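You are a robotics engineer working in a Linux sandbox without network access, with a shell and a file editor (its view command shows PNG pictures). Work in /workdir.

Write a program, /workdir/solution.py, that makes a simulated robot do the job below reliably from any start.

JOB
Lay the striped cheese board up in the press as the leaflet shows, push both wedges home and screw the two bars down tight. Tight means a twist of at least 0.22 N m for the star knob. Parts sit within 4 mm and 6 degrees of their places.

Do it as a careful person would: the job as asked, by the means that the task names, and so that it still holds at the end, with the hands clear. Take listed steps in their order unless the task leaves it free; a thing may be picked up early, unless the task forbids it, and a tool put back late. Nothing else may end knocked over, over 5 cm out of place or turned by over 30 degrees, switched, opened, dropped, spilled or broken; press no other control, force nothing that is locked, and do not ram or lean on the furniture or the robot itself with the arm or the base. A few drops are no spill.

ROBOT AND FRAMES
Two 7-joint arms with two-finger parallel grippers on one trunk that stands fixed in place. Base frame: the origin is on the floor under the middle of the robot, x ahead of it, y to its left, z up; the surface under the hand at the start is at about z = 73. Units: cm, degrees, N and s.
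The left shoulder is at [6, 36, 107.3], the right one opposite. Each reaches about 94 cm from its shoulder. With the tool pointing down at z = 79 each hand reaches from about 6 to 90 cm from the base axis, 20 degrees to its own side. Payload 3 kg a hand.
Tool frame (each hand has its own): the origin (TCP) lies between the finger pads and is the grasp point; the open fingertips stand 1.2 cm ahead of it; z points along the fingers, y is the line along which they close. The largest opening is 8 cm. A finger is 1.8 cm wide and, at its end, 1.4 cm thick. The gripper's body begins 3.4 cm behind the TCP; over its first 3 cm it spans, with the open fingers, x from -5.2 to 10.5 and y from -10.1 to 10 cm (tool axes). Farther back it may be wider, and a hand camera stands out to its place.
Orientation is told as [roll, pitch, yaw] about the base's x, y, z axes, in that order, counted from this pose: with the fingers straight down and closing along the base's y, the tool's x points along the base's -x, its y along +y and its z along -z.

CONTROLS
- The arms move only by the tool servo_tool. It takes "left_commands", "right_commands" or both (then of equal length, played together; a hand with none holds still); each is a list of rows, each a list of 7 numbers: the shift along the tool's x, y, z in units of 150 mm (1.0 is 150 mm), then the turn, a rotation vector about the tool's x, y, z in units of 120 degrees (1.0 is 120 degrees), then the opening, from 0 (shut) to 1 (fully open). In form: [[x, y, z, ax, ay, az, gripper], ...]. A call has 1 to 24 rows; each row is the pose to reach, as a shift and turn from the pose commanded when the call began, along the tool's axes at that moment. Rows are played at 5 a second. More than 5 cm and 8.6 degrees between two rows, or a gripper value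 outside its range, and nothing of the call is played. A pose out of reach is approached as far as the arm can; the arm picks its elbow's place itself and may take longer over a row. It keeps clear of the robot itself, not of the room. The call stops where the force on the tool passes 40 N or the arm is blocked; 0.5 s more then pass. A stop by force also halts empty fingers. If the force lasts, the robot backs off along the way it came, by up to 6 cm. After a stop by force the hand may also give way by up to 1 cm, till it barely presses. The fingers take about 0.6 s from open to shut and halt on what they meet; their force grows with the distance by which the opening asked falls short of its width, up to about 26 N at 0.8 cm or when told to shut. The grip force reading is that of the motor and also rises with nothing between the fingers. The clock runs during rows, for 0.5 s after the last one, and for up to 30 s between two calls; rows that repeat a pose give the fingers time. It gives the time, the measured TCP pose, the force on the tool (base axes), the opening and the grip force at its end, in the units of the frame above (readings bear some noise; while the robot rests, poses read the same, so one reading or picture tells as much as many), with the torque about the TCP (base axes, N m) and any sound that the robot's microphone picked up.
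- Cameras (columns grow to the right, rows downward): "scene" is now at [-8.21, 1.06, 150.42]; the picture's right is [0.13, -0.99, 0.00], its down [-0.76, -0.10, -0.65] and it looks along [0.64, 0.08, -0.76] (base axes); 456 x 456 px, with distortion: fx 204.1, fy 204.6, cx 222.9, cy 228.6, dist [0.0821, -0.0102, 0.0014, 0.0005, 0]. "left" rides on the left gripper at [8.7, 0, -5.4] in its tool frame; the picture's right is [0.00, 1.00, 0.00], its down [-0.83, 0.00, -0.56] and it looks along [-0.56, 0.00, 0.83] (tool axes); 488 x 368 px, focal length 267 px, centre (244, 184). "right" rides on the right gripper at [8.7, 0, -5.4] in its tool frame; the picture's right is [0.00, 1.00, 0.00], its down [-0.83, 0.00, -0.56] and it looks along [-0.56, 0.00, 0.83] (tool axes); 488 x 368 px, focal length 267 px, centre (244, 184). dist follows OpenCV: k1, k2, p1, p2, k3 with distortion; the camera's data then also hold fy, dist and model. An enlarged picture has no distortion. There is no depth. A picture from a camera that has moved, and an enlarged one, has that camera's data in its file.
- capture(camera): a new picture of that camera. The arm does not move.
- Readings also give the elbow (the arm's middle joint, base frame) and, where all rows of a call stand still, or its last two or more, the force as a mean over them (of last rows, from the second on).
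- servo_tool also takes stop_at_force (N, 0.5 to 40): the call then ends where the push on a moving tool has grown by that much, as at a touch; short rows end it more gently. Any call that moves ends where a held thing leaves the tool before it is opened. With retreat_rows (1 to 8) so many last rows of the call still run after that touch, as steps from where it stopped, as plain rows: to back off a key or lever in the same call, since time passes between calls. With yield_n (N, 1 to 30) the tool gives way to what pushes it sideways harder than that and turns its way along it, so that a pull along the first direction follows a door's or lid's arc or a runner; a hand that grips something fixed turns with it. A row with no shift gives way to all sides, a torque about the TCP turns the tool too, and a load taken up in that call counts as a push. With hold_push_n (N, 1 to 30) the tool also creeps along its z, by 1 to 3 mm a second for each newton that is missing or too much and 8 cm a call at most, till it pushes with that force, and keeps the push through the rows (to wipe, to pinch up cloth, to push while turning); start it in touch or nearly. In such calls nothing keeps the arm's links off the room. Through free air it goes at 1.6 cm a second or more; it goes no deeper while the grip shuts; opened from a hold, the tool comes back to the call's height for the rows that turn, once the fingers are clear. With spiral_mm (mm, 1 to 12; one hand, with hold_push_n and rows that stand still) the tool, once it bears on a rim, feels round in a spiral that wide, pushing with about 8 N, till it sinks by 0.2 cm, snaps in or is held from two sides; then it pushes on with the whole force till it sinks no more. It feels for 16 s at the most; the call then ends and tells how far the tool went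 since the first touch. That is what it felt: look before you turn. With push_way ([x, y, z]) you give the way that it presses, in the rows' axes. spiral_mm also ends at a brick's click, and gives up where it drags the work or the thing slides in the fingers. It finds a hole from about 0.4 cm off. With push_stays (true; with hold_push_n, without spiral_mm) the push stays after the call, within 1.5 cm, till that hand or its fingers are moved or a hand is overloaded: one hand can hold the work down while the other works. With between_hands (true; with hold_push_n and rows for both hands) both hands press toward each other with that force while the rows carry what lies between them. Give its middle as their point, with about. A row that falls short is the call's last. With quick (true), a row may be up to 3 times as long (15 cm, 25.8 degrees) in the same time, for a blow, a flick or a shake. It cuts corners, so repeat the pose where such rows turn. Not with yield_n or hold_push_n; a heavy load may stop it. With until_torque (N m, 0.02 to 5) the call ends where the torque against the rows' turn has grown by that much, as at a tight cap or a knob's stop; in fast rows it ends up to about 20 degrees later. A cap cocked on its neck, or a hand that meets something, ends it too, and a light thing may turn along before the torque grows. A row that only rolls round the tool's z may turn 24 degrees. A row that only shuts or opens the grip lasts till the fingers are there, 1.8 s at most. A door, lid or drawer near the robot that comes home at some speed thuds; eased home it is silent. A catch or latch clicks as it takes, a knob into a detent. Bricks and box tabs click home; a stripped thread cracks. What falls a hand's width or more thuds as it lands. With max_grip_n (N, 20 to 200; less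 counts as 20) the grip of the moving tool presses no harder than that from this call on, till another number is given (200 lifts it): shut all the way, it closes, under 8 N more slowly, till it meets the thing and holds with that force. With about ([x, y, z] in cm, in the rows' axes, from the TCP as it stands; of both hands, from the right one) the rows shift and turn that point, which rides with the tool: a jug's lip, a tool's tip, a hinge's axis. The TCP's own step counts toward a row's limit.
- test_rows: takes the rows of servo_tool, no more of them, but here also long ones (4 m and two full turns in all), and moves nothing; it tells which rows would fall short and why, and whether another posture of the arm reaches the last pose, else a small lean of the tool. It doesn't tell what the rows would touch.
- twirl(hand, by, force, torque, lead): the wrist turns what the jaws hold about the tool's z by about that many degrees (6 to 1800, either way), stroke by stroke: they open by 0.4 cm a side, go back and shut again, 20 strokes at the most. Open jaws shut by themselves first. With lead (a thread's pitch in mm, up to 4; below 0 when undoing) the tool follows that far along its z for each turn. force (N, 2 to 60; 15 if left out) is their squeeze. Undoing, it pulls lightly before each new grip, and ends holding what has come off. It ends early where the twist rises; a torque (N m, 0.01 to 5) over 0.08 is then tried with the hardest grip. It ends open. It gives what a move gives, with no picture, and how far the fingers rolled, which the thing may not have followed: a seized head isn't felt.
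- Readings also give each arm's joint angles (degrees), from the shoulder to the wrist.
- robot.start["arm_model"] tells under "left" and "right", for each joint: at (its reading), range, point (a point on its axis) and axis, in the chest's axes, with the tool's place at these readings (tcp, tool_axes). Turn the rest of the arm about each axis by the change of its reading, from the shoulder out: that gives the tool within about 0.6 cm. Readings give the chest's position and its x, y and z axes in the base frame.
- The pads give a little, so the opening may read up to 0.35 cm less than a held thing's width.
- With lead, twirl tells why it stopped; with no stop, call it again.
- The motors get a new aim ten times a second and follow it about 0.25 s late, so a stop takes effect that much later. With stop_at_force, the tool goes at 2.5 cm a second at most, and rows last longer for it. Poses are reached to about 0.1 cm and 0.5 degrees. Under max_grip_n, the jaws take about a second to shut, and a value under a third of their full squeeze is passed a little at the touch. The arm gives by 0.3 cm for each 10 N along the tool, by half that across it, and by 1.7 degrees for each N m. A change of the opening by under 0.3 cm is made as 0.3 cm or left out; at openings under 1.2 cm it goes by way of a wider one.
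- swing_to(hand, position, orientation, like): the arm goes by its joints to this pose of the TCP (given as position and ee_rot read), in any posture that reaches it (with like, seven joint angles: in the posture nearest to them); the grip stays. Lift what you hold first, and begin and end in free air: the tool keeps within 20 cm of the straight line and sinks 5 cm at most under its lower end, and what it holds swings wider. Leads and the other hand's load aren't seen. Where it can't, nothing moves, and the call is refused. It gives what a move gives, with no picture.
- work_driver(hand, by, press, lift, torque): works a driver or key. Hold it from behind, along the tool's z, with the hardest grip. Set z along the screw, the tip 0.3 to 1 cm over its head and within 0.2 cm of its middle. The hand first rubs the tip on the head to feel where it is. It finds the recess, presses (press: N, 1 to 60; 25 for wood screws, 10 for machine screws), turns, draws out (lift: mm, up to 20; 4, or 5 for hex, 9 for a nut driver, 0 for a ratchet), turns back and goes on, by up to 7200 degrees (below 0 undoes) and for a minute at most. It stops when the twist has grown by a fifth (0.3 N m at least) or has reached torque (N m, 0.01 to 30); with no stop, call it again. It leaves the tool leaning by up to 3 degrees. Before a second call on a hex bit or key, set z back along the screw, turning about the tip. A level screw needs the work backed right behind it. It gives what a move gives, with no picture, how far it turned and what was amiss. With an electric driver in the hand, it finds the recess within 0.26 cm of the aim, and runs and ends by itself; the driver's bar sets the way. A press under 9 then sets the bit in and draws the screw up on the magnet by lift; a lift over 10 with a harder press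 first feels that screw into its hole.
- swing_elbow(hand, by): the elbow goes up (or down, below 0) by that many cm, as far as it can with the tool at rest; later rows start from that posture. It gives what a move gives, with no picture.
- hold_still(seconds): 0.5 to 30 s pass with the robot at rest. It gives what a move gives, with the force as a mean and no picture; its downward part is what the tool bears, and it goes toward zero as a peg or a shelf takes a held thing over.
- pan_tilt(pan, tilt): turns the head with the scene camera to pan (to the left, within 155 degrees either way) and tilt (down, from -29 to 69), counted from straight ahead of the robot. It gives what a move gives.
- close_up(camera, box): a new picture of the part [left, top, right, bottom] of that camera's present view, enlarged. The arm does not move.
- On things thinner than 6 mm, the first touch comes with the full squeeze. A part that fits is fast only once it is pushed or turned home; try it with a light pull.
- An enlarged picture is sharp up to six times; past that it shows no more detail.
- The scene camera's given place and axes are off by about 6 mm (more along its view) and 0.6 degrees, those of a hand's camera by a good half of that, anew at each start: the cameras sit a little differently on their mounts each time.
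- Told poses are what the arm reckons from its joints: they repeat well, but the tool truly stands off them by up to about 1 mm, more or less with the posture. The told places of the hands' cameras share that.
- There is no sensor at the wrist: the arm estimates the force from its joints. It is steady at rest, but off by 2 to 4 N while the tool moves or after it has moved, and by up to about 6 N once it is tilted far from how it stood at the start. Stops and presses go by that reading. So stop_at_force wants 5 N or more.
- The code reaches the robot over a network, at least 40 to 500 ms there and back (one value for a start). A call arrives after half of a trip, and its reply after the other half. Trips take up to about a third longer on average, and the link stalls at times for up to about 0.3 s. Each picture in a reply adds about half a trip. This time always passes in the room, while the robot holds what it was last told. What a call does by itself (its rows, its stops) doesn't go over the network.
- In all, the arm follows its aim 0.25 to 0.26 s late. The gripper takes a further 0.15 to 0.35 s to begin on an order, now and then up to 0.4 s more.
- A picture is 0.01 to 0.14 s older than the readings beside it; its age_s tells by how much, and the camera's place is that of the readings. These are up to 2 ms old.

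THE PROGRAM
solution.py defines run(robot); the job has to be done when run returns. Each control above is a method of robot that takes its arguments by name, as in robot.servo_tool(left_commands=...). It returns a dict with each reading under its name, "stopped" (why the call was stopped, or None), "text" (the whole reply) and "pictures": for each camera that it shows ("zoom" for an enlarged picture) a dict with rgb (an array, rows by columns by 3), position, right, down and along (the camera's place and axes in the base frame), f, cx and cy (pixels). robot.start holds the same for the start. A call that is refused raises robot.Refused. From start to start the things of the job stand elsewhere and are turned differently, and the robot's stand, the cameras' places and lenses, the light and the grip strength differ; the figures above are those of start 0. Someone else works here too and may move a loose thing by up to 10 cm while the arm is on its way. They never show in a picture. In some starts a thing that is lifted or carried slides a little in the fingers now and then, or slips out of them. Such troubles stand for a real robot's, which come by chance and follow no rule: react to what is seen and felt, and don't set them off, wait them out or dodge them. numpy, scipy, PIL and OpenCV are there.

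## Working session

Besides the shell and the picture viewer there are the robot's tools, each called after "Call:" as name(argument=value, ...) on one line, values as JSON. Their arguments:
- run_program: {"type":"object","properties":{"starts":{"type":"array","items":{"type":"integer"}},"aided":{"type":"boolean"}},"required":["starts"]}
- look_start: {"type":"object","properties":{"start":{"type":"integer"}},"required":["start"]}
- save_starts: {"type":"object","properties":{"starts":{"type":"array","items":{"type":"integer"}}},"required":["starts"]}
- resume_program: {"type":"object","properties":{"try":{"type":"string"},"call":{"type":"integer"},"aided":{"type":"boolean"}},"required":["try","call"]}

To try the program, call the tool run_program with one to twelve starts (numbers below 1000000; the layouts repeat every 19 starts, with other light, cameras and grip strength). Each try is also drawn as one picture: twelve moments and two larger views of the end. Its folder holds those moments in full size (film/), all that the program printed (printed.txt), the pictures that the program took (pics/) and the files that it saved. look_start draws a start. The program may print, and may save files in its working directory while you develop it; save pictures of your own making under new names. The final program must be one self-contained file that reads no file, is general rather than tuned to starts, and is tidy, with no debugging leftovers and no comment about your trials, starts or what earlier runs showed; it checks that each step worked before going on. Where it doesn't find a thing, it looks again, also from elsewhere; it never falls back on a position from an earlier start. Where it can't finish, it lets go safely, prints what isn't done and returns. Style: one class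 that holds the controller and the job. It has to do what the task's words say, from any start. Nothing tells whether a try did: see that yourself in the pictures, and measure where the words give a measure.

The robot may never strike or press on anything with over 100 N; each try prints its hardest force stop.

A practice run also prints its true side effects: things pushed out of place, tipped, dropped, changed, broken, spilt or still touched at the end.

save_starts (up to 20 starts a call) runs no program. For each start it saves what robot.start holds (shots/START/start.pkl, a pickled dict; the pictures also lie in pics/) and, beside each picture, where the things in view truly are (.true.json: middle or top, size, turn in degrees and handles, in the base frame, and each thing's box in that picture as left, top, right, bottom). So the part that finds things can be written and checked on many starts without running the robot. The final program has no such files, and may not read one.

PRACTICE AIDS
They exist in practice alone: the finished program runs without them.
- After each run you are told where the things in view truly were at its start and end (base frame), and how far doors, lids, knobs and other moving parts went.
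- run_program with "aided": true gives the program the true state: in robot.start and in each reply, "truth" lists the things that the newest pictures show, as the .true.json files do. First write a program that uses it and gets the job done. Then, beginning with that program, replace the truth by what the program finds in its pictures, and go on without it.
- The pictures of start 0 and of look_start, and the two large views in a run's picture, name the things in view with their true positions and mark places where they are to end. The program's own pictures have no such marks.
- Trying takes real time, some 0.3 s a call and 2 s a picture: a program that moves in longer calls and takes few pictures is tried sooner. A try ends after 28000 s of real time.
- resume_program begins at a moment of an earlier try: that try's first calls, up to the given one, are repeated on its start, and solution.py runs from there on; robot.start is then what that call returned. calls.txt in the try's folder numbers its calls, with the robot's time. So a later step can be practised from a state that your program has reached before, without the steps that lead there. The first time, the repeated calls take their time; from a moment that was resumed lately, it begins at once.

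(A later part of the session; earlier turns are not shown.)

```bash
cd /workdir && cat src/55_stock.py src/60_room.py src/65_pick.py
```

```text
    # ---------------------------------------------------------------- keeping track of the bench

    def get_to_know_bench(self):
        """Calibrates both cameras and finds the parts, the bare ground and what is in the way."""
        for hand in SIDE:
            self.rest(hand, self.parking(hand))
        self.press, views, heights = self.spot_press(), [], []
        for hand in SIDE:
            ring, others = self.circle_press(hand), self.overfly(hand, *self.half_bench(hand))
            self.calibrate(hand, ring, others)
            views += [self.view_of(view.picture, hand) for view in others]
            heights.append(self.press[2, 3])
            del ring, others
            self.rest(hand, self.parking(hand))
        self.press[2, 3] = np.mean(heights)
        edges, surfaces = self.relief(views)
        self.map_ground(surfaces)
        self.map_leaflets(edges)
        doubts = self.take_stock(views, surfaces)
        self.map_ground(surfaces)
        self.map_clutter(edges, surfaces)
        self.settle_doubts(doubts)

    def known(self, but=None):
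        return [part for part in self.loose + self.seated if part is not but]

    def lying(self, kind):
        return [part for part in self.loose if part.kind == kind]

    def missing(self):
        return COUNTS - Counter(part.kind for part in self.known())

    def forget(self, part):
        self.loose = [other for other in self.loose if other is not part]

    def take_stock(self, views, surfaces):
        """Adds sure finds of missing parts to the loose ones; gives the finds that are less sure."""
        def sure(part):
            return part.score > SURE_SCORE and (part.shape.ends or part.at[2, 2] > 0.97)

        def accept(finds):
            for part in filter(sure, finds):
                if self.missing()[part.kind]:
                    self.loose.append(part)
                    self.log("found", part.kind, part.at[:3, 3], round(bearing(part.at[:3, 0])), round(angle_between(part.at[:3, 2], UP)), part.score)  # DEV
            return [part for part in finds if not sure(part)]

        kinds = [kind for kind in BEAMS if self.missing()[kind]]
        doubts = accept(self.find_beams(views, kinds, self.known())) if kinds else []
        for kind in ("knob", "wedge"):
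            if self.missing()[kind]:
                doubts += accept(self.find_small(views, kind, surfaces, self.known()))
        return doubts

    def settle_doubts(self, doubts):
        """Looks closely at the likeliest of some finds, as long as such parts are missing."""
        doubts = [part for part in doubts if self.missing()[part.kind]]
        for part in self.without_doubles(doubts, self.known())[:6]:
            if (self.missing()[part.kind] and self.inspect(part) > 0.42
                    and self.without_doubles([part], self.known())):
                self.loose.append(part)
        self.clutter = self.clutter[self.unexplained(self.clutter, self.loose, 1.1)]

    def map_ground(self, surfaces):
        mat = self.press[2, 3] - PRESS_FOOT
        bare = (np.abs(surfaces[:, 2] - (BENCH + mat) / 2) < 1.4) & self.unexplained(
            surfaces, self.loose, 1.5)
        feet = []
        for part in self.loose:
            skin = carry(part.at, part.shape.skin)
            feet.append(skin[skin[:, 2] < min(skin[:, 2].min() + 0.4, mat + 0.5)])
        self.ground = np.vstack([surfaces[bare]] + feet)
        self.ground_tree = cKDTree(self.ground[:, :2])
        self.far_edge = np.percentile(self.ground[:, 0], 99) - 2

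    def map_leaflets(self, edges):
        """Notes the slanting leaflets as decoys, since their drawings look like the parts.

        A sheet that is seen far to one side is taken to go on out of sight.
        """
        tall = edges[edges[:, 2] > self.press[2, 3] + 3]
        spots = np.insert(tall[:, 1:], 2, 1, 1)
        trios = self.chance.integers(len(tall), size=(400, 3))
        planes = (np.linalg.pinv(spots[trios]) @ tall[trios, :1])[..., 0]
        slanting = (np.abs(planes[:, 0]) < 0.6) & (np.abs(planes[:, 1] - 0.6) < 0.35)
        near = (np.abs(spots @ planes.T - tall[:, :1]) < 1) & slanting
        on = near[:, near.sum(0).argmax()]
        plane, columns = np.linalg.pinv(spots[on]) @ tall[on, 0], []
        seen = tall[np.abs(spots @ plane - tall[:, 0]) < 1.6, 1]
        for side in (-1, 1):
            covered = False
            for y in side * np.arange(0.35, 90, 0.7):
                covered = covered and abs(y) > 42 or all(
                    np.sum(np.abs(seen - y - aside) < 4.5) > 5 for aside in (-4.5, 4.5))
                columns += [y] if covered else []
        self.decoys = np.reshape([(plane @ (y, z, 1), y, z) for y in columns
                                  for z in np.arange(BENCH, tall[on, 2].max())], (-1, 3))

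    def map_clutter(self, edges, surfaces):
        """Keeps what else stands on the bench, with the unseen room behind and over tall things."""
        mat = self.press[2, 3] - PRESS_FOOT
        edges = edges[(edges[:, 2] > mat + 0.8) & self.unexplained(edges, self.loose, 1.1)]
        plain = surfaces[(surfaces[:, 2] > mat + 3) & self.unexplained(surfaces, self.loose, 3.5)]
        if len(edges):
            plain = plain[cKDTree(edges).query(plain)[0] > 2.5]
        points = np.vstack([edges, plain])
        points = points[cKDTree(points).query_ball_point(points, 1.6, return_length=True) > 5]
        tall = thinned(points[points[:, 2] > mat + 4.5], 1.5)
        behind = np.vstack([tall + (step, 0, 0) for step in np.arange(1.5, 16, 1.5)])
        points = np.vstack([points, behind[~self.ground_at(behind)[1]]])
        points[:, 2] += np.clip(1.2 * (points[:, 2] - mat - 7), 0, 4)
        points = np.vstack([points, self.decoys])
        self.clutter = thinned(points[np.argsort(-points[:, 2])], (0.7, 0.7, 1000))

    def ground_at(self, points):
        """The height of the bare bench or mat under each point, and whether it was seen there."""
        distances, nearest = self.ground_tree.query(points[:, :2], 7)
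        return np.median(self.ground[nearest, 2], 1), distances[:, 2] < 2.5

    def search_again(self, kind, at):
        """Searches round a pose, then all the bench from ever new places, for a kind of part."""
        first, (x, y) = self.nearest_hand(at), at[:2, 3]
        rounds = [(first, (min(x, 80) - np.array([2, 11]), np.clip(y, -42, 42) + np.r_[-10:11:7]))]
        rounds += [(hand, self.half_bench(hand, shift + self.chance.uniform(0, 2)))
                   for shift in (1, 4, -3) for hand in (first, OTHER[first])]
        for count, (hand, places) in enumerate(rounds):
            self.log("searching", kind, hand)  # DEV
            self.jaws(hand, WIDEST)
            self.travel(hand, self.parking(hand))
            self.straighten(hand)
            views = self.overfly(hand, *places)
            self.loose = [part for part in self.loose if self.still_there(views, part)]
            doubts = self.take_stock(views, self.relief(views)[1])
            self.settle_doubts(doubts)
            if not self.missing()[kind] or count > 1 and self.lying(kind):
                return

    def still_there(self, views, part):
        """Whether a known part is where it was, as far as the views can tell."""
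        points = carry(part.at, part.shape.points)
        views = self.best_views(views, points, 7)[::2]
        views = [view for view in views if self.in_sight(view, points).mean() > 0.7]
        if len(views) < 2 or np.linalg.norm(views[0].camera[:2, 3] - part.at[:2, 3]) > 28:
            return True
        found = self.polished(views, [part], self.blockers(views, points, self.known(part)), 1)
        return found.score > 0.45

    # ---------------------------------------------------------------- keeping clear of things

    def obstacles(self, centre, radius, but=None):
        """Points of all things near a place, each with how wide a berth it needs."""
        known = np.vstack([carry(self.press, PRESS.skin)]
                          + [carry(part.at, part.shape.skin) for part in self.known(but)])
        points = np.vstack([known, self.clutter])
        berths = np.r_[np.full(len(known), 0.25), np.full(len(self.clutter), 0.9)]
        near = np.linalg.norm(points[:, :2] - centre[:2], axis=1) < radius
        return Record(points=points[near], berths=berths[near])

    def headroom(self, tool, opening, obstacles, care=1.0, load=None):
        """How far a hand, with the load that it may hold, could sink before it met something."""
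        shape = hand_shape(round(opening, 1))
        solids = list(shape.solids)
        low = np.vstack([carry(tool, shape.body) - 0.3 * UP, carry(tool, shape.fingers) + 0.15 * UP])
        if load:
            solids.append((carry(load.grip, load.part.shape.points),
                           moved_planes(load.grip, load.part.shape.hull)))
            low = np.vstack([low, carry(tool, solids[-1][0])])
        rooms = [np.min(low[:, 2] - self.ground_at(low)[0])]
        for k, (piece, planes) in enumerate(solids):
            (west, south, _), (east, north, _) = np.sort(carry(tool, piece), 0)[[0, -1]]
            x, y, _ = obstacles.points.T
            under = (x > west - 3) & (x < east + 3) & (y > south - 3) & (y < north + 3)
            if under.any():
                rooms.append(room_below(moved_planes(tool, planes), obstacles.points[under],
                                        care * (obstacles.berths[under] + 0.5 * (k >= 4))))
        return min(rooms)

    def comfortable(self, hand, tool):
        """Whether an arm takes a pose with its wrist well bent, and inside the bench's far edge."""
        outward = (tool[:3, 3] - self.shoulder[hand]) * (1, 1, 0)
        return (FOLDED < self.stretch(hand, tool) < WRIST_REACH
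                and self.winding(hand, tool) < 148
                and carry(tool, hand_shape(0).body)[:, 0].max() < self.far_edge
                and 90 - angle_between(outward, tool[:3, 2]) < max(np.linalg.norm(outward) - 35, 12))

    def parking(self, hand):
        return self.hand_pose((40, 50 * SIDE[hand], OVERHEAD), 0)

    def park(self, hand):
        if not close(self.parking(hand), self.tool(hand), 2, 10):
            self.go_over(hand, self.parking(hand))

    def straighten(self, hand):
        """Brings the elbow back on top, since it creeps sideways over many moves."""
        if abs(self.reading[hand + "_joint angles"][2]) < 35:
            return
        self.log("straighten", hand, self.reading[hand + "_joint angles"])  # DEV
        with contextlib.suppress(InterruptedError):
            self.park(hand)
        if self.tool(hand)[2, 3] > OVERHEAD - 8:
            self.reading = self.robot.swing_to(
                hand=hand, position=self.parking(hand)[:3, 3].tolist(), orientation=[0, 0, 0],
                like=PARKED_JOINTS)
            self.log("straightened", self.reading[hand + "_joint angles"], self.reading["stopped"])  # DEV

    def travel(self, hand, goal):
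        """Sends the other hand out of the way, then goes to a pose in free air."""
        self.park(OTHER[hand])
        self.go_over(hand, goal)

    def go_over(self, hand, goal):
        """Goes up, across at the lowest height that clears everything, and down to a pose."""
        start = self.tool(hand)
        ends = np.array([start[:3, 3], goal[:3, 3]])
        obstacles = self.obstacles(ends.mean(0), np.linalg.norm(ends[1] - ends[0]) / 2 + 28)
        load = self.held if self.held and self.held.hand == hand else None
        opening = max(self.width(hand), self.opening[hand])
        height = max(at[2, 3] + 2.3 - self.headroom(at, opening, obstacles, 2, load)
                     for at in [start] + self.line(hand, start, goal, 2.0))
        stops = [start] + [raised(at, max(height - at[2, 3], 0)) for at in (start, goal)] + [goal]
        poses = [self.within_reach(hand, at, -0.1)
                 for a, b, step in zip(stops, stops[1:], (2.5, 4.0, 2.0))
                 for at in self.line(hand, a, b, step)]
        if not self.play(hand, poses + poses[-1:]):
            raise InterruptedError(self.reading["stopped"] or f"the {hand} arm falls short")

    def hover(self, hand, tool):
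        """Goes as near to a pose as the hand can safely get."""
        tool = self.within_reach(hand, tool)
        room = self.headroom(tool, self.opening[hand], self.obstacles(tool[:3, 3], 20), 2)
        self.travel(hand, raised(tool, max(2.4 - room, 0)))

    def look_from(self, hand, eye, points):
        """An enlarged view of some points from about that place."""
        self.opening[hand] = WIDEST
        self.hover(hand, pose(eye, FINGERS_DOWN) @ pose(-CAMERA_MOUNT[:3, 3]))
        return self.picture(hand, points)

    def touch(self, hand, goal, force=6, step=0.3):
        """Moves gently toward a pose; True if the hand met something on the way."""
        return not self.move(hand, goal, step, stop_at_force=force)

    def let_go(self, hand, by=1.0):
        """Opens a little and draws the fingers out along themselves, then upward."""
        self.jaws(hand, self.width(hand) + by)
        self.held = None
        self.move(hand, raised(self.tool(hand) @ pose((0, 0, -2)), 2.5), 1.0)

    # ---------------------------------------------------------------- picking up

    def nearest_hand(self, at):
        return min(SIDE, key=lambda hand: np.linalg.norm(self.shoulder[hand] - at[:3, 3]))

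    def look_twice(self, hand, points, aside):
        """Two close views of some points, from either side of a place with a free line of sight."""
        def blocked(eye):
            gaps = self.clutter[:, None] - np.linspace(points.mean(0), eye, 12)[2:]
            return np.any((np.linalg.norm(gaps[..., :2], axis=2) < 1.3) & (gaps[..., 2] > 0))

        size = np.linalg.norm(np.ptp(points, axis=0))
        pairs = [[points.mean(0) + (-0.45 * size, shift, 17 + 0.12 * size) + way * np.array(aside)
                  for way in (SIDE[hand], -SIDE[hand])] for shift in (0, 4, -4, 8, -8, 11, -11)]
        return [self.look_from(hand, eye, points)
                for eye in min(pairs, key=lambda pair: sum(map(blocked, pair)))]

    def refound(self, views, part, slide=1.5):
        """The part as the views show it near the pose that it was thought to have."""
        blockers = self.blockers(views, carry(part.at, part.shape.skin), self.known(part))
        guesses = [turned(part.at, UP * k * 20 / part.shape.half[0]) for k in range(-3, 3)]
        near = self.hunt(views, part.shape, guesses, (slide, 1.5, 0.5), 0.25, 2, blockers,
                         spin(UP * bearing(part.at[:3, 0])))
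        finds = [self.judged(views, part.kind, at, blockers) for at in [part.at] + near]
        return self.turned_right(views, self.polished(views, finds, blockers, 3, 0.35), blockers)

    def inspect(self, part):
        """Measures a loose part from close by; gives its score."""
        around = carry(part.at, corners(-part.shape.half - 1.5, part.shape.half + 1.5))
        across = unit(np.cross(UP, part.at[:3, 0])) if part.shape.ends else np.array([0, 1.2, 0])
        views = self.look_twice(self.nearest_hand(part.at), around, 6 * across)
        found = self.refound(views, part)
        for enough in (CLEAR_SCORE,) if part.shape.ends else (CLEAR_SCORE, 0.5):
            if found.score < enough:
                rival = (self.refound(views, part, 11) if part.shape.ends else
                         self.small_near(views, part.kind, found.at[:3, 3], self.known(part)))
                found = rival if rival.score > found.score + 0.02 else found
        self.log("inspected", part.kind, found.at[:3, 3], found.at[:3, 0], found.at[:3, 2], found.score, self.truth_error(found))  # DEV
        part.at, part.score = levelled(found.at, 16 / part.shape.half[0]), found.score
        if not part.shape.ends and self.flatness(views, part.at) > 0.9:
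            self.write_off(part)
        return part.score

    def write_off(self, part):
        """Notes that what was taken for a part is something else."""
        self.log("decoy", part.kind, part.at[:3, 3])  # DEV
        self.decoys = np.vstack([self.decoys, carry(part.at, part.shape.skin) + UP])
        part.score = 0

    @staticmethod
    def grasp_in(shape, stance, offset, depth, pitch=0, askew=(0, 0, 0), aside=0, cost=0.0):
        """A tool's pose on a part, and the grip, or the part's pose in the tool's frame, it gives.

        The tool may come askew and off-centre, since the closing jaws draw the part square.
        """
        points = carry(inverse(stance), shape.points)
        middle, width = (points[:, 1].min() + points[:, 1].max()) / 2, np.ptp(points[:, 1])
        top = points[np.abs(points[:, 1] - middle) > 0.46 * width, 2].max()
        tool = (stance @ pose((-offset, middle, top - depth / 2)) @ spin((0, pitch, 0))
                @ pose(UP * (FINGERTIP - depth / 2), FINGERS_DOWN))
        return Record(grip=inverse(tool), width=width, depth=depth, cost=cost,
                      tool=turned(tool, stance[:3, :3] @ askew) @ pose((0, aside, 0)),
                      trusted=not aside and (shape is not KNOB or abs(askew[0]) < 6))

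    def grasps(self, part, depth, draws=0):
        """Ways to take a part from above, the plainest first: the usual ones, or some at random."""
        shape, found = part.shape, []
        if shape.ends:
            skews, offsets, pitches, cants = (0,), (0, -1.5, 1.5, -3.5, 3, 5.5), (0, 12), (0,)
        else:
            skews, offsets, pitches = (0, -15, 15, -30, 30), (0,), (0, 12, 24, 35, 44, 52)
            cants = (0, -16, 16, -27, 27)
        stances = [stance for stance in shape.stances if (part.at @ stance)[2, 2] > 0.68]
        for stance in stances:
            roll = np.degrees(np.arctan2(*(part.at @ stance)[2, 1:3]))
            ways = itertools.product(
                skews, offsets, {min(depth, deep) for deep in (depth, 1.15, 0.75, 0.3)},
                cants if abs(roll) < 10 else (0, 0.35 * roll, 0.7 * roll, roll),
                {way * pitch for pitch in pitches for way in (-1, 1)}, [0])
            if draws:
                ways = self.chance.uniform((-30, -0.7, 0.3, -32, -58, -1.7),
                                           (30, 0.7, depth, 32, 58, 1.7), (draws // len(stances), 6))
            for skew, offset, deep, cant, pitch, aside in ways:
                cost = (0.5 * abs(offset) + 2 * abs(aside) + 4 * (depth - deep) + 0.15 * abs(skew)
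                        + abs(pitch) * (0.3 if shape.ends else 0.05) + (cant / 12) ** 2
                        + abs(cant - roll) * (0.05 if shape.ends else 0.3)
                        + part.misses * self.chance.uniform(0, 4))
                if deep > 0.7 or abs(pitch) > 30:
                    found.append((stance, shape.offset + offset, deep, pitch,
                                  (cant - roll, 0, skew), aside, cost))
        return (self.grasp_in(shape, *way) for way in sorted(found, key=lambda way: way[-1]))

    @staticmethod
    def span(shape, grip):
        """How wide the jaws have to be for a part that lies so between them."""
        return 2 * np.abs(carry(grip, shape.points)[:, 1]).max()

    def plan_grasp(self, part, step, draws=0, best=None):
        """The best free grasp: one that serves at the seat, else one that can right the part."""
        obstacles = self.obstacles(part.at[:3, 3], 34, part)
        hands = [self.nearest_hand(part.at), OTHER[self.nearest_hand(part.at)]]
        wide = 1.0 if part.shape.ends else 1.4
        for grasp, hand in ((g, h) for g in self.grasps(part, step.depth, draws) for h in hands):
            tool = part.at @ grasp.tool
            if best and best.cost < grasp.cost:
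                break
            span = grasp.width if part.shape.ends else self.span(part.shape, inverse(grasp.tool))
            if span > WIDEST - 0.5 or not self.comfortable(hand, tool):
                continue
            cost = (grasp.cost + (hand != hands[0]) + self.detour(hand, grasp, step)
                    + 2 * max(self.stretch(hand, tool) + 1.5 - WRIST_REACH, 0)
                    + self.winding(hand, tool) / 400)
            for gap, care, toll in ((0.5, 0.4, 4), (wide, 1.0, 1), (wide, 2.2, 0)):
                opening = min(span + gap, WIDEST)
                if best and best.cost <= cost or self.headroom(tool, opening, obstacles, care) <= 0:
                    break
                if not best or cost + toll < best.cost:
                    best = Record(**dict(vars(grasp), cost=cost + toll), hand=hand, part=part,
                                  opening=opening)
        return best

    def detour(self, hand, grasp, step):
        """The cost of what has to follow a grasp before the part can go to its seat."""
        if self.placing(hand, grasp, step) is not None:
            return 0
        return 10 + 0.2 * self.ways_to_rest(SHAPES[step.kind], grasp.grip)[0][0]

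    @staticmethod
    def backed_off(tool, distance):
        """A pose moved up between the two faces that the fingers hold."""
        return pose(distance * unit(UP - tool[2, 1] * tool[:3, 1])) @ tool

    def close_on(self, grasp):
        """Takes a last look, feels down round the part and grips it."""
        hand, part = grasp.hand, grasp.part
        self.opening[hand] = grasp.opening
        self.travel(hand, self.backed_off(part.at @ grasp.tool, 4.3))
        views = [self.picture(hand)]
        blockers = self.blockers(views, carry(part.at, part.shape.skin), self.known(part))
        at = self.fit(views, part.shape, part.at, 0.3, RESTING, blockers)
        score = self.judged(views, part.kind, at, blockers).score
        self.log("last look", hand, (at - part.at)[:3, 3], score, "cost", grasp.cost, "rot", self.reading[hand + "_ee_rot"], "grip", grasp.grip[:3, 3])  # DEV
        part.misses += 1
        if score < LEAST_SCORE / part.misses:
            raise InterruptedError(f"the {part.kind} is not where it was")
        part.at = at
        self.settle(hand, self.backed_off(at @ grasp.tool, 2.5))
        self.touch(hand, at @ grasp.tool, 7, 0.45)
        short = (self.tool(hand) - at @ grasp.tool)[:3, 3]
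        if short[2] > max(grasp.depth - 0.7, 0.2):
            self.move(hand, self.backed_off(self.tool(hand), 3), 1.0)
            raise InterruptedError(f"the fingers find no room round the {part.kind}")
        self.jaws(hand, 0, max_grip_n=200)
        self.log("closed", self.width(hand), grasp.width, short)  # DEV
        if not 1 < self.width(hand) < grasp.opening - 0.2:
            self.let_go(hand, grasp.opening - self.width(hand))
            raise InterruptedError(f"the fingers missed the {part.kind}")
        other = grasp.grip @ spin((90, 0, 0)) if part.shape.ends else inverse(grasp.tool)
        misfits = [abs(self.span(part.shape, grip) - PAD_GIVE - self.width(hand))
                   for grip in (grasp.grip, other)]
        if misfits[1] < misfits[0] - (0.02 if part.shape.ends else 0.15):
            grasp.grip, grasp.trusted = other, bool(part.shape.ends)
        grasp.grip = pose(-short @ self.tool(hand)[:3, :3] * (1, 0, 1)) @ grasp.grip
        self.held, grasp.width = grasp, self.width(hand)
        self.forget(part)

    def regard_load(self):
        """Measures how the held part lies in the fingers now; gives the view that shows it."""
        held, shape = self.held, self.held.part.shape
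        view = self.picture(held.hand)
        if self.width(held.hand) < 0.8:
            raise InterruptedError(f"the {held.part.kind} slipped out")
        views = [Record(**dict(vars(view), camera=inverse(self.tool(held.hand)) @ view.camera))]
        guesses = [spin((0, pitch * 11 / shape.half.max(), 0)) @ held.grip
                   for pitch in np.arange(-8, 8.1) * (2 if shape.ends else 0.8)]
        fits = [self.fit(views, shape, at, 0.3, IN_FINGERS)
                for at in [held.grip] + self.hunt(views, shape, guesses, (2, 0, 1), 0.15, 3)]
        slides = [np.abs(carry(at, shape.points) - carry(held.grip, shape.points)).max()
                  for at in fits]
        scores = [self.support(views, shape, at) - 0.12 * np.sqrt(slide)
                  for at, slide in zip(fits, slides)]
        self.log("load", self.width(held.hand), np.array(scores), (fits[np.argmax(scores)] - held.grip)[:3, 3], turn_of(fits[np.argmax(scores)] @ inverse(held.grip)), self.truth_error(Record(kind=held.part.kind, at=self.tool(held.hand) @ fits[np.argmax(scores)])))  # DEV
        if max(scores) > (0.25 if shape.ends else 0.33):
            held.grip = fits[np.argmax(scores)]
        return view

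    def take_up(self, step):
        """Picks up the handiest part for a step, or makes room round one if none is free."""
        parts, seat = self.lying(step.kind), self.press @ step.seat

        def effort(part):
            grasp = self.plan_grasp(part, step)
            return ((grasp.cost if grasp else 60) + 20 * max(SURE_SCORE - part.score, 0)
                    + 0.03 * np.linalg.norm((part.at - seat)[:3, 3]))

        fresh = [part for part in parts if part is self.stray]
        part = self.stray = fresh[0] if fresh else min(parts, key=effort)
        part.visits += 1
        if self.inspect(part) < SURE_SCORE and part.visits > 8:
            self.write_off(part)
        if part.score < 0.33:
            self.forget(part)
            self.lost = part
        elif self.on_track(part, step):
            self.forget(part)
            self.finish(self.nearest_hand(seat), part, step)
        else:
            grasp = self.plan_grasp(part, step)
            if not part.shape.ends and (grasp is None or grasp.cost > 20):
                grasp = self.plan_grasp(part, step, 12000, grasp)
            if grasp is None or part.misses > 2:
                self.drag(part)
            else:
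                self.close_on(grasp)
                self.lift(grasp.hand, part)

    def lift(self, hand, part):
        """Raises the part just gripped, unless it turns out to be fast to something."""
        start = self.tool(hand)
        if self.touch(hand, self.backed_off(start, 3.5), 9, 0.5) and self.width(hand) > 0.8:
            self.move(hand, start, 0.5)
            self.loose.append(part)
            self.let_go(hand)
            raise InterruptedError(f"the {part.kind} is stuck")
        part.misses = part.visits = 0
        self.regard_load()
```

```bash
cd /workdir && cat src/67_regrip.py; cat lg.sh; ./lg.sh 024_start5 11 260 190 | grep -v joints | head -150
```

```text
    # ---------------------------------------------------------------- parts that lie badly

    def way_out(self, hand, part):
        """The level direction in which a part best gets into the open and within reach."""
        skin = carry(part.at, part.shape.skin)
        others = self.obstacles(part.at[:3, 3], 200, part).points
        fixed = np.vstack([self.ground, self.clutter, carry(self.press, PRESS.skin)]
                          + [carry(other.at, other.shape.skin) for other in self.seated])
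        trees = [(cKDTree(points[points[:, 2] > skin[:, 2].min() + height, :2]), enough, weight)
                 for points, height, enough, weight in (
                     (fixed, 0.7, 3, 1.0), (others, 0.7, 3, 0.3), (others, 6, 12, 0.3))]

        def openness(points):
            reach = np.linalg.norm((points.mean(0) - self.shoulder[hand])[:2])
            return (sum(weight * np.minimum(tree.query(points[:, :2])[0], enough).mean()
                        for tree, enough, weight in trees)
                    + 0.5 * self.ground_at(points)[1].mean() - 0.3 * max(reach - 76, 0))

        return max(np.insert(circle(1, 24), 2, 0, 1),
                   key=lambda way: sum(openness(skin + way * k) for k in (1, 2, 3, 4.5)))

    def dragging(self, hand, part, way):
        """The pose and opening with which a fingertip bears on a part, with room to draw it."""
        skin, obstacles = carry(part.at, part.shape.skin), self.obstacles(part.at[:3, 3], 34, part)
        top = np.r_[skin[skin[:, 2] > skin[:, 2].max() - 0.7, :2].mean(0), skin[:, 2].max()]
        if part.shape.ends:
            top = part.at[:3, 3] + UP * (np.abs(part.at[2, 1:3]) @ part.shape.half[1:])
        outward, best = unit(np.cross(UP, self.shoulder[hand] - top)), None
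        for lean, askew, yaw, behind, (opening, pieces) in itertools.product(
                (0, 15, 28, 37, 45), (0, -18, 18), range(0, 360, 12),
                (-0.3,) if part.shape.ends else (0.7, 0, -0.7),
                ((0, (0, 2)), (WIDEST, (0,)), (WIDEST, (2,)))):
            tool = self.hand_pose((0, 0, 0), yaw, turn(UP * askew) @ outward * lean)
            tips = carry(tool, np.vstack([hand_shape(opening).solids[k][0] for k in pieces]))
            low = tips[:, 2].min()
            tool[:3, 3] = top - behind * way - np.r_[tips[tips[:, 2] < low + 0.15, :2].mean(0), low]
            cost = (lean / 100 + 0.1 * bool(opening) + 0.5 * abs(tool[2, 1]) - 0.7 * behind
                    + 0.3 * max(self.stretch(hand, tool) + 1.5 - WRIST_REACH, 0))
            if best and best.cost <= cost or not self.comfortable(hand, tool):
                continue
            for care, weight in ((0.5, 3), (1.2, 0.5), (2.2, 0.2)):
                room = min(self.headroom(pose(way * k) @ tool, opening, obstacles, care) + k / 4
                           for k in (0, 4.5))
                cost += weight * np.clip(0.5 - room, 0, 2.5)
            if cost < (best.cost if best else 6):
                best = Record(tool=tool, opening=opening, cost=cost)
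        return best

    def drag(self, part):
        """Draws a hemmed-in part into the open with a fingertip on its top."""
        hand = self.nearest_hand(part.at)
        way = self.way_out(hand, part)
        plan = self.dragging(hand, part, way)
        if plan is None:
            raise InterruptedError(f"a {part.kind} lies where no hand can get at it")
        self.log("drag", part.kind, way, plan.cost, plan.opening, self.heading(hand, plan.tool)[:2])  # DEV
        self.opening[hand] = plan.opening
        self.travel(hand, raised(plan.tool, 3))
        self.touch(hand, raised(plan.tool, -1.5), 5, 0.2)
        start = self.tool(hand)
        stroke = np.r_[0, 0:4.6:0.35, 4.2:2.2:-0.35] if part.shape.ends else np.r_[0, 0:5.5:0.3]
        self.play(hand, [pose(way * k) @ start for k in stroke],
                  hold_push_n=7, push_way=(-start[2, :3]).tolist())
        self.log("dragged", (self.tool(hand) - plan.tool)[:3, 3], (start - plan.tool)[2, 3], self.force(hand), self.reading["stopped"])  # DEV
        self.move(hand, raised(self.tool(hand), 3), 1.0)
        part.at, part.misses = pose(way * 0.8 * stroke[-1]) @ part.at, 0

    def hand_over(self):
        """Passes a beam that lay on its side to the other hand, which takes it the right way up."""
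        giver, part, shape = self.held.hand, self.held.part, self.held.part.shape
        taker, offset = OTHER[giver], -self.held.grip[0, 3]
        lean = np.array([SIDE[giver] * 45, 0, 0])
        self.travel(giver, self.hand_pose((50 + offset, 0, BENCH + 24), 180, -lean))
        self.regard_load()
        at = self.tool(giver) @ self.held.grip
        wanted = inverse(self.hand_pose((0, 0, 0), 0, lean)) @ at
        grasp = min((self.grasp_in(shape, stance, max(shape.offset, 9.5 - offset), shape.depth)
                     for stance in shape.stances),
                    key=lambda grasp: np.linalg.norm(turn_of(wanted @ grasp.tool)))
        self.opening[taker] = grasp.width + 1.2
        self.go_over(taker, at @ grasp.tool @ pose((0, 0, -14)))
        self.settle(taker, at @ grasp.tool @ pose((0, 0, -3)))
        if not self.touch(taker, at @ grasp.tool, 9, 0.45):
            self.jaws(taker, 0, max_grip_n=200)
        self.log("handover", self.width(taker), grasp.width, self.reading[taker + "_ee_rot"], self.force(taker), self.force(giver))  # DEV
        if abs(self.width(taker) - grasp.width) < 0.5:
            self.held = Record(**vars(grasp), hand=taker, part=part)
        empty = OTHER[self.held.hand]
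        self.jaws(empty, max(self.width(empty), grasp.width) + 1.2)
        self.move(empty, self.tool(empty) @ pose((0, 0, -14)), 2.0)
        self.park(empty)
        self.regard_load()

    def free_spots(self, shape, axes, near):
        """Poses in which a part, so turned, would lie on bare level ground; the nearest first."""
        spots = self.level_grid((34, -46), (80, 47), 2.0, 0).reshape(-1, 3)
        outline = thinned(shape.skin @ axes.T * (1, 1, 0), 2.0)
        outline = thinned((outline[:, None] + corners((-1.5, -1.5, 0), (1.5, 1.5, 0)))
                          .reshape(-1, 3), 2.0)
        points = (spots[:, None] + outline).reshape(-1, 3)
        heights, seen = (values.reshape(len(spots), -1) for values in self.ground_at(points))
        gaps = cKDTree(self.obstacles(near, 200).points[:, :2]).query(points[:, :2])[0]
        gaps = gaps.reshape(len(spots), -1).min(1)
        spots[:, 2] = np.median(heights, 1) - (shape.points @ axes.T)[:, 2].min()
        costs = (np.linalg.norm(spots - near, axis=1) + 60 * np.ptp(heights, axis=1)
                 + 60 * (1 - seen.mean(1)) - 8 * np.minimum(gaps, 3))
        low, high = np.percentile(self.ground[:, :2], (1, 99), axis=0)
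        inside = ((points[:, :2] > low) & (points[:, :2] < high - 3)).reshape(len(spots), -1).all(1)
        fit = inside & (gaps > 1.1) & (np.ptp(heights, axis=1) < 0.8) & (seen.mean(1) > 0.6)
        return [pose(spot, axes) for spot in spots[fit][np.argsort(costs[fit])]]

    @staticmethod
    def ways_to_rest(shape, grip):
        """How a part so gripped can be laid on level ground, the most nearly upright way first.

        Each way is given as its cost and as the upward direction in the tool's frame.
        """
        ups, ways = shape.ups @ grip[:3, :3].T, [(200, -UP)]
        tilts = arccos(np.max([shape.ups @ twin[:3, 2] for twin in shape.twins], 0))
        for ease in (0, 6, 12):
            leans = np.radians(np.maximum(arccos(-ups[:, 2:]) - ease, 0))
            eased = np.sin(leans) * unit(ups * (1, 1, 0)) - np.cos(leans) * UP
            spare = ((hand_shape(0).body @ eased.T).min(0)
                     - (carry(grip, shape.points) @ eased.T).min(0))
            costs = tilts + ease + 17 * leans[:, 0] + 4 * np.maximum(1.5 - spare, 0)
            fit = (leans[:, 0] < 1) & (spare > 0.35)
            ways += zip(costs[fit], eased[fit])
        return sorted(ways, key=lambda way: way[0])

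    def resting_poses(self, step):
        """Places to put the held part down where the hand that is to seat it can take it."""
        held, shape, seat = self.held, self.held.part.shape, self.press @ step.seat
        shoulders = np.array([self.shoulder[hand] for hand in (held.hand, self.nearest_hand(seat))])
        near = shoulders.mean(0) * (1, 0.7, 0) + (52, 0, BENCH)

        def strain(tool):
            along = abs((tool @ held.grip)[:3, 0] @ seat[:3, 0]) * bool(shape.ends)
            return self.winding(held.hand, pose(near) @ tool) / 150 - along + abs(tool[0, 2])

        def handy(at):
            reaches = np.linalg.norm((shoulders - at[:3, 3])[:, :2], axis=1)
            return (37 < reaches.min() and reaches.max() < 75
                    and self.comfortable(held.hand, at @ inverse(held.grip)))

        for _, up in self.ways_to_rest(shape, held.grip):
            way = self.hand_pose((0, 0, 0), 0, swing(FINGERS_DOWN @ up, UP))
            for tool in sorted((turned(way, UP * yaw) for yaw in range(0, 360, 30)), key=strain):
                spots = self.free_spots(shape, (tool @ held.grip)[:3, :3], near)
                yield from itertools.islice(filter(handy, spots), 25)

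    def put_aside(self, step):
        """Sets the held part down in the open, to be taken anew."""
        held = self.held
        for at in self.resting_poses(step):
            tool = at @ inverse(held.grip)
            if self.headroom(tool, held.width + 1, self.obstacles(at[:3, 3], 34)) > 0:
                break
        else:
            raise RuntimeError(f"there is no room to put a {held.part.kind} down")
        self.log("put aside", at[:3, 3], at[:3, 2], self.heading(held.hand, tool)[:2])  # DEV
        self.travel(held.hand, raised(tool, 5))
        self.touch(held.hand, raised(tool, 0.6), 8, 0.5)
        self.touch(held.hand, raised(self.tool(held.hand), -1.4), 5, 0.2)
        if self.width(held.hand) < 0.8:
            raise InterruptedError(f"the {held.part.kind} slipped out")
        if self.tool(held.hand)[2, 3] > tool[2, 3] + 1.3:
            self.clutter = np.vstack([self.clutter, carry(at, held.part.shape.skin)])
            raise InterruptedError("something lies where the bench was bare")
        held.part.at = self.tool(held.hand) @ held.grip
        self.loose.append(held.part)
        self.let_go(held.hand)

    def change_grip(self, step):
        shape, grip = self.held.part.shape, self.held.grip
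        if shape.ends and max(-(grip @ twin)[2, 2] for twin in shape.twins) < 0.5:
            self.hand_over()
        else:
            self.put_aside(step)
#!/bin/bash
# lg.sh run_glob checkpoint lines [width]   or  lg.sh run t=T lines
if [[ $2 == t=* ]]; then C="\$1+0>=${2#t=}{p=1} p"; else C="/CHECKPOINT $2 /{p=1} p"; fi
grep -v "^   call" runs/$1/log.txt | awk "$C" | head -$3 | sed 's/  */ /g; s/\[ /[/g; s/ \]/]/g; s/np.float64//; s/array//; s/and): the force on the tool changed by as muc/F/; s/ERR \[[^]]*[0-9][0-9]\.[^]]*\].*//' | cut -c1-${4:-160}
843 CHECKPOINT 11 call 492
843 STEP wedge [3.3 -9.8 2.3]
857 inspected wedge [85.37 -37.02 76.53] [-0.75 -0.66 -0.] [-0. 0. 1.] 0.84 ERR [-0.03 -0.02 0.03] yaw -139.0 tilt 0
862 last look right [0.02 0.04 -0.] 0.72 cost 12.55 rot [0.2, -12.0, -48.7] grip [0.28 0. 1.59]
870 closed 3.1 3.1 [-0.07 -0.02 0.05]
872 load 3.1 [0.8 0.8 0.66 0.62] [-0.01 0.01 0.02] [-0. 0.03 0.01] ERR [-0.09 0.07 0.02] yaw -138.0 tilt 1
872 put aside [62. -24. 76.58] [0. 0. 1.] ((60.0), ([10.41, -6.02, 0.]))
894 inspected wedge [61.93 -23.98 76.54] [0.87 -0.5 -0.] [0. 0. 1.] 0.7 ERR [-0.07 0.02 0.04] yaw -30.0 tilt 0
903 last look right [0.1 -0.01 -0.] 0.79 cost 0.23 rot [-0.1, 0.0, 150.1] grip [0. 0. 1.62]
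911 closed 3.58 3.6 [0.02 -0. 0.05]
913 load 3.58 [0.76 0.55 0.65 0.76] [0.02 -0.02 0.02] [0. -0.23 -0.01] ERR [0. 0.04 0.06] yaw -30.0 tilt 0
917 load 3.58 [0.77 0.77 0.64 0.55] [0.04 0. 0.02] [0. 0.15 -0.] ERR [0.05 -0.01 -0.03] yaw -90.0 tilt 0
917 aim right [0.04 0.02 0.] -0.0 0.69 True
924 down 0.06 [0.04 -0.03] [-0.8 0.2 -1.3] hand): the force on the tool changed by as mu
935 wedge 20 [0.14 0.45 1.47] [-3.2 4.3 19.6]
938 wedge 30 [0.17 0.49 1.44] [-7.7 1.6 30.2]
946 press right [66.26 6.18 76.87] -0.02 0.71
946 confirm wedge [1.18 1.83 0.32] [-115.03 137.5 9.04] 0.3 ERR [-0.04 -0.72 -1.03] yaw -90.0 tilt 47
953 inspected wedge [69.62 -2.51 79.19] [-0. 0. 1.] [-0.01 1. -0.] 0.52 ERR [0.02 0.39 -1.01] yaw -90.0 tilt 47
975 last look left [-0. 0.07 -0.] 0.2 cost 22.04 rot [0.2, -24.2, -89.5] grip [0.4 0. 1.54]
975 TROUBLE the wedge is not where it was
987 inspected wedge [69.55 -2.94 80.27] [-0. -0.68 0.73] [0. 0.73 0.68] 0.7 ERR [-0.05 -0.04 0.07] yaw -90.0 tilt 47
1001 last look left [0.05 0.09 -0.] 0.68 cost 18.12 rot [-0.2, -9.4, -90.0] grip [0.47 0. 0.64]
1008 closed 3.55 3.6 [-0.1 -0.03 -0.03]
1015 TROUBLE the wedge is stuck
1026 inspected wedge [69.5 -2.91 80.42] [-0. -0.68 0.73] [0. 0.73 0.68] 0.76 ERR [-0.1 -0.01 0.02] yaw -90.0 tilt 47
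1037 last look left [0.05 0.09 -0.] 0.76 cost 16.21 rot [0.0, -9.2, -90.0] grip [0.47 0. 0.64]
1045 closed 3.58 3.6 [0.03 0.01 0.01]
1051 TROUBLE the wedge is stuck
1063 inspected wedge [69.49 -2.89 80.59] [-0. -0.68 0.73] [0. 0.73 0.68] 0.72 ERR [-0.11 0.01 -0.01] yaw -91.0 tilt 47
1063 drag wedge [-0. -1. 0.] -0.49 0 ((-3.552713678800501e-15), ([0., -0., 0.]))
1077 dragged [0.04 -5.33 0.29] -0.0 [-2. -1.1 9.] None
1084 inspected wedge [69.46 -3.43 80.81] [-0.02 -0.87 0.5] [-0.01 0.5 0.87] 0.79 ERR [-0.04 -0.03 0.01] yaw -92.0 tilt 30
1095 last look right [0.02 -0.02 0.] 0.78 cost 10.38 rot [0.3, 30.0, 89.0] grip [0. 0. 1.62]
1103 closed 3.58 3.6 [-0.03 0.03 0.01]
1109 TROUBLE the wedge is stuck
1116 inspected wedge [69.41 -3.47 80.84] [-0.02 -0.87 0.5] [-0.01 0.5 0.87] 0.81 ERR [-0.09 0.03 0.04] yaw -92.0 tilt 30
1122 last look right [0.07 -0.05 -0.] 0.71 cost 12.11 rot [0.0, 18.0, 88.5] grip [0.28 0. 1.59]
1130 closed 3.58 3.6 [-0.02 -0.07 0.02]
1136 TROUBLE the wedge is stuck
1143 inspected wedge [69.4 -3.52 80.85] [-0.03 -0.87 0.5] [-0.01 0.5 0.87] 0.79 ERR [-0.1 -0.02 0.05] yaw -92.0 tilt 30
1149 last look right [0.07 -0.03 0.] 0.79 cost 11.27 rot [0.2, 30.3, 88.4] grip [0. 0. 1.62]
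1157 closed 3.58 3.6 [-0.03 -0.07 -0.03]
1163 TROUBLE the wedge is stuck
1170 inspected wedge [69.43 -3.49 80.82] [-0.03 -0.87 0.5] [-0. 0.5 0.87] 0.8 ERR [-0.07 0.01 0.02] yaw -92.0 tilt 30
1170 drag wedge [-0. -1. 0.] -0.49 0 ((0.0), ([0., -0., 0.]))
1184 dragged [0.15 -5.44 -0.2] -0.02 [-1. -1. 3.8] None
1191 inspected wedge [68.87 -5.31 79.2] [-0.01 -0.99 0.14] [0. 0.14 0.99] 0.17 
1191 decoy wedge [68.87 -5.31 79.2]
1191 searching wedge right
1229 inspected wedge [73.11 -15.47 75.74] [-0. -0. 1.] [-0.88 0.47 -0.] 0.83 ERR [-0.09 0.03 0.04] yaw 57.0 tilt 90
1237 inspected wedge [73.12 -15.46 75.79] [-0. -0. 1.] [-0.88 0.47 -0.] 0.84 ERR [-0.08 0.04 0.09] yaw 57.0 tilt 90
1246 last look right [-0.09 -0.02 -0.] 0.39 cost 22.88 rot [0.1, -23.8, 2.3] grip [0.24 0. 0.82]
1254 closed 3.58 3.6 [-0.02 -0.04 -0.03]
1257 load 3.58 [0.73 0.56 0.75 0.71] [0.23 -0.01 -0.18] [0. -2.95 -0.02] ERR [-0.03 0. 0.13] yaw -56.0 tilt 90
1257 put aside [60. -22. 75.84] [-0.5 -0.87 -0.] ((59.99999999999999), ([18.24, -10.52, 0.]))
1269 straighten right [-32.0, 34.5, 38.8, 133.8, -19.7, 7.7, -41.1]
1275 straightened [-29.6, -30.3, 7.0, 153.2, 4.4, 56.9, -25.9] None
1281 inspected wedge [59.91 -22.05 75.73] [0. 0. 1.] [-0.49 -0.87 0.] 0.83 ERR [-0.09 0.05 0.03] yaw -180.0 tilt 90
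1293 last look right [0.08 -0.03 -0.] 0.49 cost 20.43 rot [-0.1, -35.0, 90.8] grip [0.34 0. 0.76]
1300 closed 3.58 3.6 [-0.05 0.05 -0.]
1302 load 3.58 [0.73 0.74 0.65 0.65] [0.36 0. 0.27] [0. 14.49 -0.02] ERR [-0.11 -0.19 -0.51] yaw 97.0 tilt 89
1302 put aside [62. -24. 76.58] [0. 0. 1.] ((89.99999999999999), ([-40.51, -0.01, 0.]))
1322 inspected wedge [61.9 -22.95 76.48] [-0.01 1. 0.] [0. -0. 1.] 0.64 ERR [-0.1 0.05 -0.02] yaw 91.0 tilt 0
1330 last look right [0.06 0. 0.] 0.69 cost 0.37 rot [-0.1, 0.1, -89.1] grip [0. 0. 1.62]
1339 closed 3.58 3.6 [0.07 0.03 -0.]
1341 load 3.58 [0.81 0.81 0.55 0.45] [0.02 -0.02 -0.01] [0. 0.29 -0.01] ERR [-0.04 0.04 0.02] yaw 91.0 tilt 0
1348 load 3.58 [0.77 0.77 0.61 0.55] [0.04 0.01 -0.03] [-0. 0.13 0.] ERR [-0.02 -0.01 -0.] yaw -90.0 tilt 0
1348 aim right [-0.01 0.02 0.] -0.15 0.69 True
1355 down 0.11 [0.04 -0.02] [-1.4 -0.7 -0.6] hand): the force on the tool changed by as mu
1366 wedge 20 [0.12 0.08 0.02] [-5.3 -3.5 20.4]
1369 wedge 30 [0.14 0.09 0.02] [-8.4 -3.9 29.2]
1378 press right [66.22 6.19 76.87] -0.18 0.71
1378 confirm wedge [-0.02 -0.02 0.02] [0. 0. 0.72] 0.0 ERR [-0.01 -0.02 -0.03] yaw -89.0 tilt 0
1378 searching wedge right
1399 searching wedge right
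1503 inspected wedge [55.9 -44.67 76.6] [-0.96 0.15 -0.25] [0.25 0.87 -0.43] 0.31 
1516 inspected wedge [81.68 -58.25 76.87] [-0.88 0.18 -0.43] [0.3 0.92 -0.25] 0.2 
1516 decoy wedge [81.68 -58.25 76.87]
1516 searching wedge left
1611 inspected wedge [91.58 56.77 77.43] [0.53 -0.73 -0.43] [-0.66 -0.03 -0.75] 0.42 
1629 inspected wedge [93.76 -26.02 76.5] [0.59 0.8 0.] [-0. -0. 1.] 0.89 ERR [-0.04 -0.02 0.] yaw 54.0 tilt 0
1637 last look right [-0.02 -0.01 -0.] 0.49 cost 22.22 rot [-7.1, -36.5, 50.7] grip [0.95 0. 1.25]
1645 closed 3.58 3.6 [-0.02 -0.01 0.02]
1647 load 3.58 [0.6 0.65 0.69 0.68] [-0.16 0.02 -0.12] [-0. 7.45 0.02] ERR [0.06 -0.01 -0.08] yaw 47.0 tilt 5
1647 put aside [62. -24. 76.63] [0. 0.1 0.99] ((90.0), ([38.1 , -0.02, 0.]))
1659 straighten right [-54.0, 51.5, 56.0, 123.4, -6.2, 28.5, -93.3]
1670 straightened [-29.8, -30.3, 7.2, 153.1, 4.3, 57.2, -25.9] None
1676 inspected wedge [61.96 -24.05 76.53] [-0.01 1. -0.] [0. 0. 1.] 0.69 ERR [-0.04 -0.05 0.03] yaw 91.0 tilt 0
1684 last look right [0.04 0.06 -0.] 0.72 cost 0.37 rot [0.0, -0.2, -89.4] grip [0. 0. 1.62]
1692 closed 3.58 3.6 [0.01 0. -0.04]
1694 load 3.58 [0.77 0.75 0.53 0.44] [-0. -0.01 0.04] [-0. -0.38 0.] ERR [0.03 0.03 -0.] yaw 90.0 tilt 0
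1702 load 3.58 [0.23 0.35 0.42 0.45] [1.43 0.02 -0.87] [-0. 31.91 0.01] ERR [-0.02 -0.15 0.18] yaw -90.0 tilt 39
1702 aim right [0.04 0.02 0.] -0.16 0.69 True
1702 put aside [62. -24. 76.58] [-0. -0. 1.] ((90.00000000000001), ([31.53, -0.01, 0.]))
1714 straighten right [-52.6, 50.7, 56.5, 123.5, -19.3, 28.7, -79.4]
1724 straightened [-30.1, -30.3, 7.5, 153.0, 4.5, 57.3, -26.0] None
1730 inspected wedge [61.96 -24.18 76.51] [0. -1. 0.] [-0. 0. 1.] 0.63 ERR [-0.04 0.02 0.01] yaw -90.0 tilt 0
1738 last look right [0.04 -0.04 -0.] 0.72 cost 0.08 rot [0.3, 0.3, 90.2] grip [0. 0. 1.62]
1746 closed 3.58 3.6 [0.01 -0. -0.]
1748 load 3.58 [0.76 0.76 0.56 0.63] [-0.06 -0.02 0.01] [0. -0.12 -0.01] ERR [-0.04 -0.02 -0.02] yaw -90.0 tilt 0
1751 load 3.58 [0.24 0.43 0.48 0.49] [1.63 0.01 -0.46] [-0. 24.42 0.01] ERR [0. -0.17 0.37] yaw -90.0 tilt 34
1751 aim right [0.01 -0. 0.] -0.16 0.7 True
1757 down 1.48 [0.03 0.1] [-2.6 -1.3 -0.4] F
1760 load 3.58 [0.08 0.23 0.26 0.22] [1.03 -0. -1.34] [-0. 19.17 0.] ERR [-0.04 -0.04 -0.37] yaw -90.0 tilt 66
1760 aim right [0.03 0.05 0.] -0.17 0.55 True
1766 down 1.4 [0.06 -0.07] [-1.1 -2.6 -1.] F
1767 put aside [62. -24. 76.58] [-0. -0. 1.] ((59.99999999999998), ([21.04, -12.15, 0.]))
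1779 straighten right [-37.0, 37.3, 42.4, 130.8, -17.0, 9.0, -47.0]
1788 straightened [-29.8, -30.1, 7.2, 153.0, 4.3, 57.2, -26.0] None
1794 inspected wedge [61.48 -24.23 75.73] [0. 0. 1.] [0.51 0.86 -0.] 0.69 ERR [-0.02 -0.03 0.03] yaw 180.0 tilt 90
1804 last look right [0.03 -0.02 0.] 0.76 cost 15.72 rot [-0.3, 52.0, 59.7] grip [-0.47 0. 0.64]
1811 closed 3.58 3.6 [-0.08 -0.01 0.01]
1813 load 3.58 [0.67 0.66 0.57 0.67] [0.01 0. -0.] [-0. 0.04 0.] ERR [-0.03 -0.02 -0.02] yaw -28.0 tilt 90
1813 put aside [62. -24. 76.71] [0. 0.1 0.99] ((90.0), ([32.04, -0. , 0.]))
1826 straighten right [-51.4, 49.4, 53.6, 123.7, -12.9, 27.5, -86.3]
1836 straightened [-29.6, -30.4, 7.1, 153.3, 4.2, 57.0, -25.9] None
1843 inspected wedge [61.81 -24.25 76.54] [0. -1. 0.] [-0. 0. 1.] 0.66 ERR [-0.09 -0.05 0.04] yaw -90.0 tilt 0
1851 last look right [0.06 -0.03 -0.] 0.77 cost 0.08 rot [-0.1, 0.2, 90.1] grip [0. 0. 1.62]
1857 closed 3.58 3.6 [-0.01 -0.02 -0.01]
1860 load 3.58 [0.77 0.77 0.63 0.57] [-0.03 -0.01 0.02] [0. -0.45 -0.] ERR [-0.06 -0.1 0.03] yaw -90.0 tilt 0
1863 load 3.58 [0.23 0.47 0.42 0.47] [1.65 0. -0.48] [0. 24.66 -0.] ERR [0.02 -0.08 0.39] yaw -90.0 tilt 37
1863 aim right [-0.03 -0.04 0.] -0.2 0.72 True
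1869 down 2.03 [-0.07 0.02] [-2.1 -0.3 -1.2] F
1871 load 3.58 [0.05 0.12 0.22 0.12] [0.96 0. -0.9] [-0. 26.82 0.] ERR [-0. 0.12 -0.34] yaw -90.0 tilt 62
1871 aim right [0.07 0.05 0.] -0.16 0.54 True
1874 down 1.91 [-0.01 -0.03] [-2. -0.3 -1.8] F
1877 load 3.58 [0.04 0.1 0.25 0.25] [0.99 -0.01 -0.92] [-0. 23.17 0.] ERR [-0.03 0.08 -0.36] yaw -90.0 tilt 62
1877 aim right [-0.02 0.01 -0.] -0.19 0.56 True
1882 down 1.9 [0.03 -0.09] [-2.5 -1.4 0.5] F
1885 load 3.58 [0.06 0.25 0.26 0.23] [1.03 0.01 -0.91] [-0. 23.16 0.01] ERR [-0.02 0.06 -0.31] yaw -90.0 tilt 63
1885 aim right [0. -0.02 0.] -0.26 0.55 True
1889 down 1.91 [0.05 -0.] [-1.4 -0.3 -1.7] F
1890 put aside [62. -24. 76.58] [0. 0. 1.] ((59.99999999999998), ([20.97, -12.1 , 0.]))
1902 straighten right [-37.1, 37.3, 42.5, 130.9, -16.4, 8.7, -47.5]
1911 straightened [-29.7, -30.4, 7.1, 153.2, 4.3, 56.9, -25.8] None
1917 inspected wedge [61.52 -24.26 75.78] [0. 0. 1.] [0.53 0.85 -0.] 0.68 ERR [-0.08 0.04 0.08] yaw 180.0 tilt 90
1926 last look right [0.05 -0.03 0.] 0.77 cost 15.72 rot [-0.1, 51.8, 57.9] grip [-0.47 0. 0.64]
1933 closed 3.58 3.6 [0. 0.04 -0.02]
1936 load 3.58 [0.67 0.64 0.59 0.52] [-0.03 -0. -0.01] [0. 0.02 -0.] ERR [-0.03 0.01 0.1] yaw -10.0 tilt 90
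1936 put aside [62. -24. 76.71] [-0. 0.1 0.99] ((90.0), ([32.02, 0. , -0.]))
1949 straighten right [-51.3, 49.4, 53.6, 123.4, -12.8, 27.9, -86.7]
1959 straightened [-29.6, -30.3, 7.0, 153.2, 4.4, 57.0, -25.9] None
1965 inspected wedge [61.93 -24.25 76.55] [0. -1. 0.] [-0. 0. 1.] 0.65 ERR [-0.07 -0.05 0.05] yaw -90.0 tilt 0
1974 last look right [0.05 -0.04 -0.] 0.76 cost 0.08 rot [-0.2, 0.0, 90.1] grip [0. 0. 1.62]
1981 closed 3.58 3.6 [0.04 0. -0.02]
1983 load 3.58 [0.77 0.77 0.63 0.56] [-0.03 0.01 0.02] [-0. -0.02 0.01] ERR [-0.03 -0. 0.] yaw -90.0 tilt 0
1987 load 3.58 [0.23 0.49 0.38 0.4] [1.58 0.01 -0.48] [-0. 26. 0.] ERR [0.02 -0.03 0.39] yaw -90.0 tilt 37
1987 aim right [-0.04 -0.02 0.] -0.15 0.66 True
1992 down 1.9 [0.06 0.08] [-0.5 0.4 -0.3] F
```

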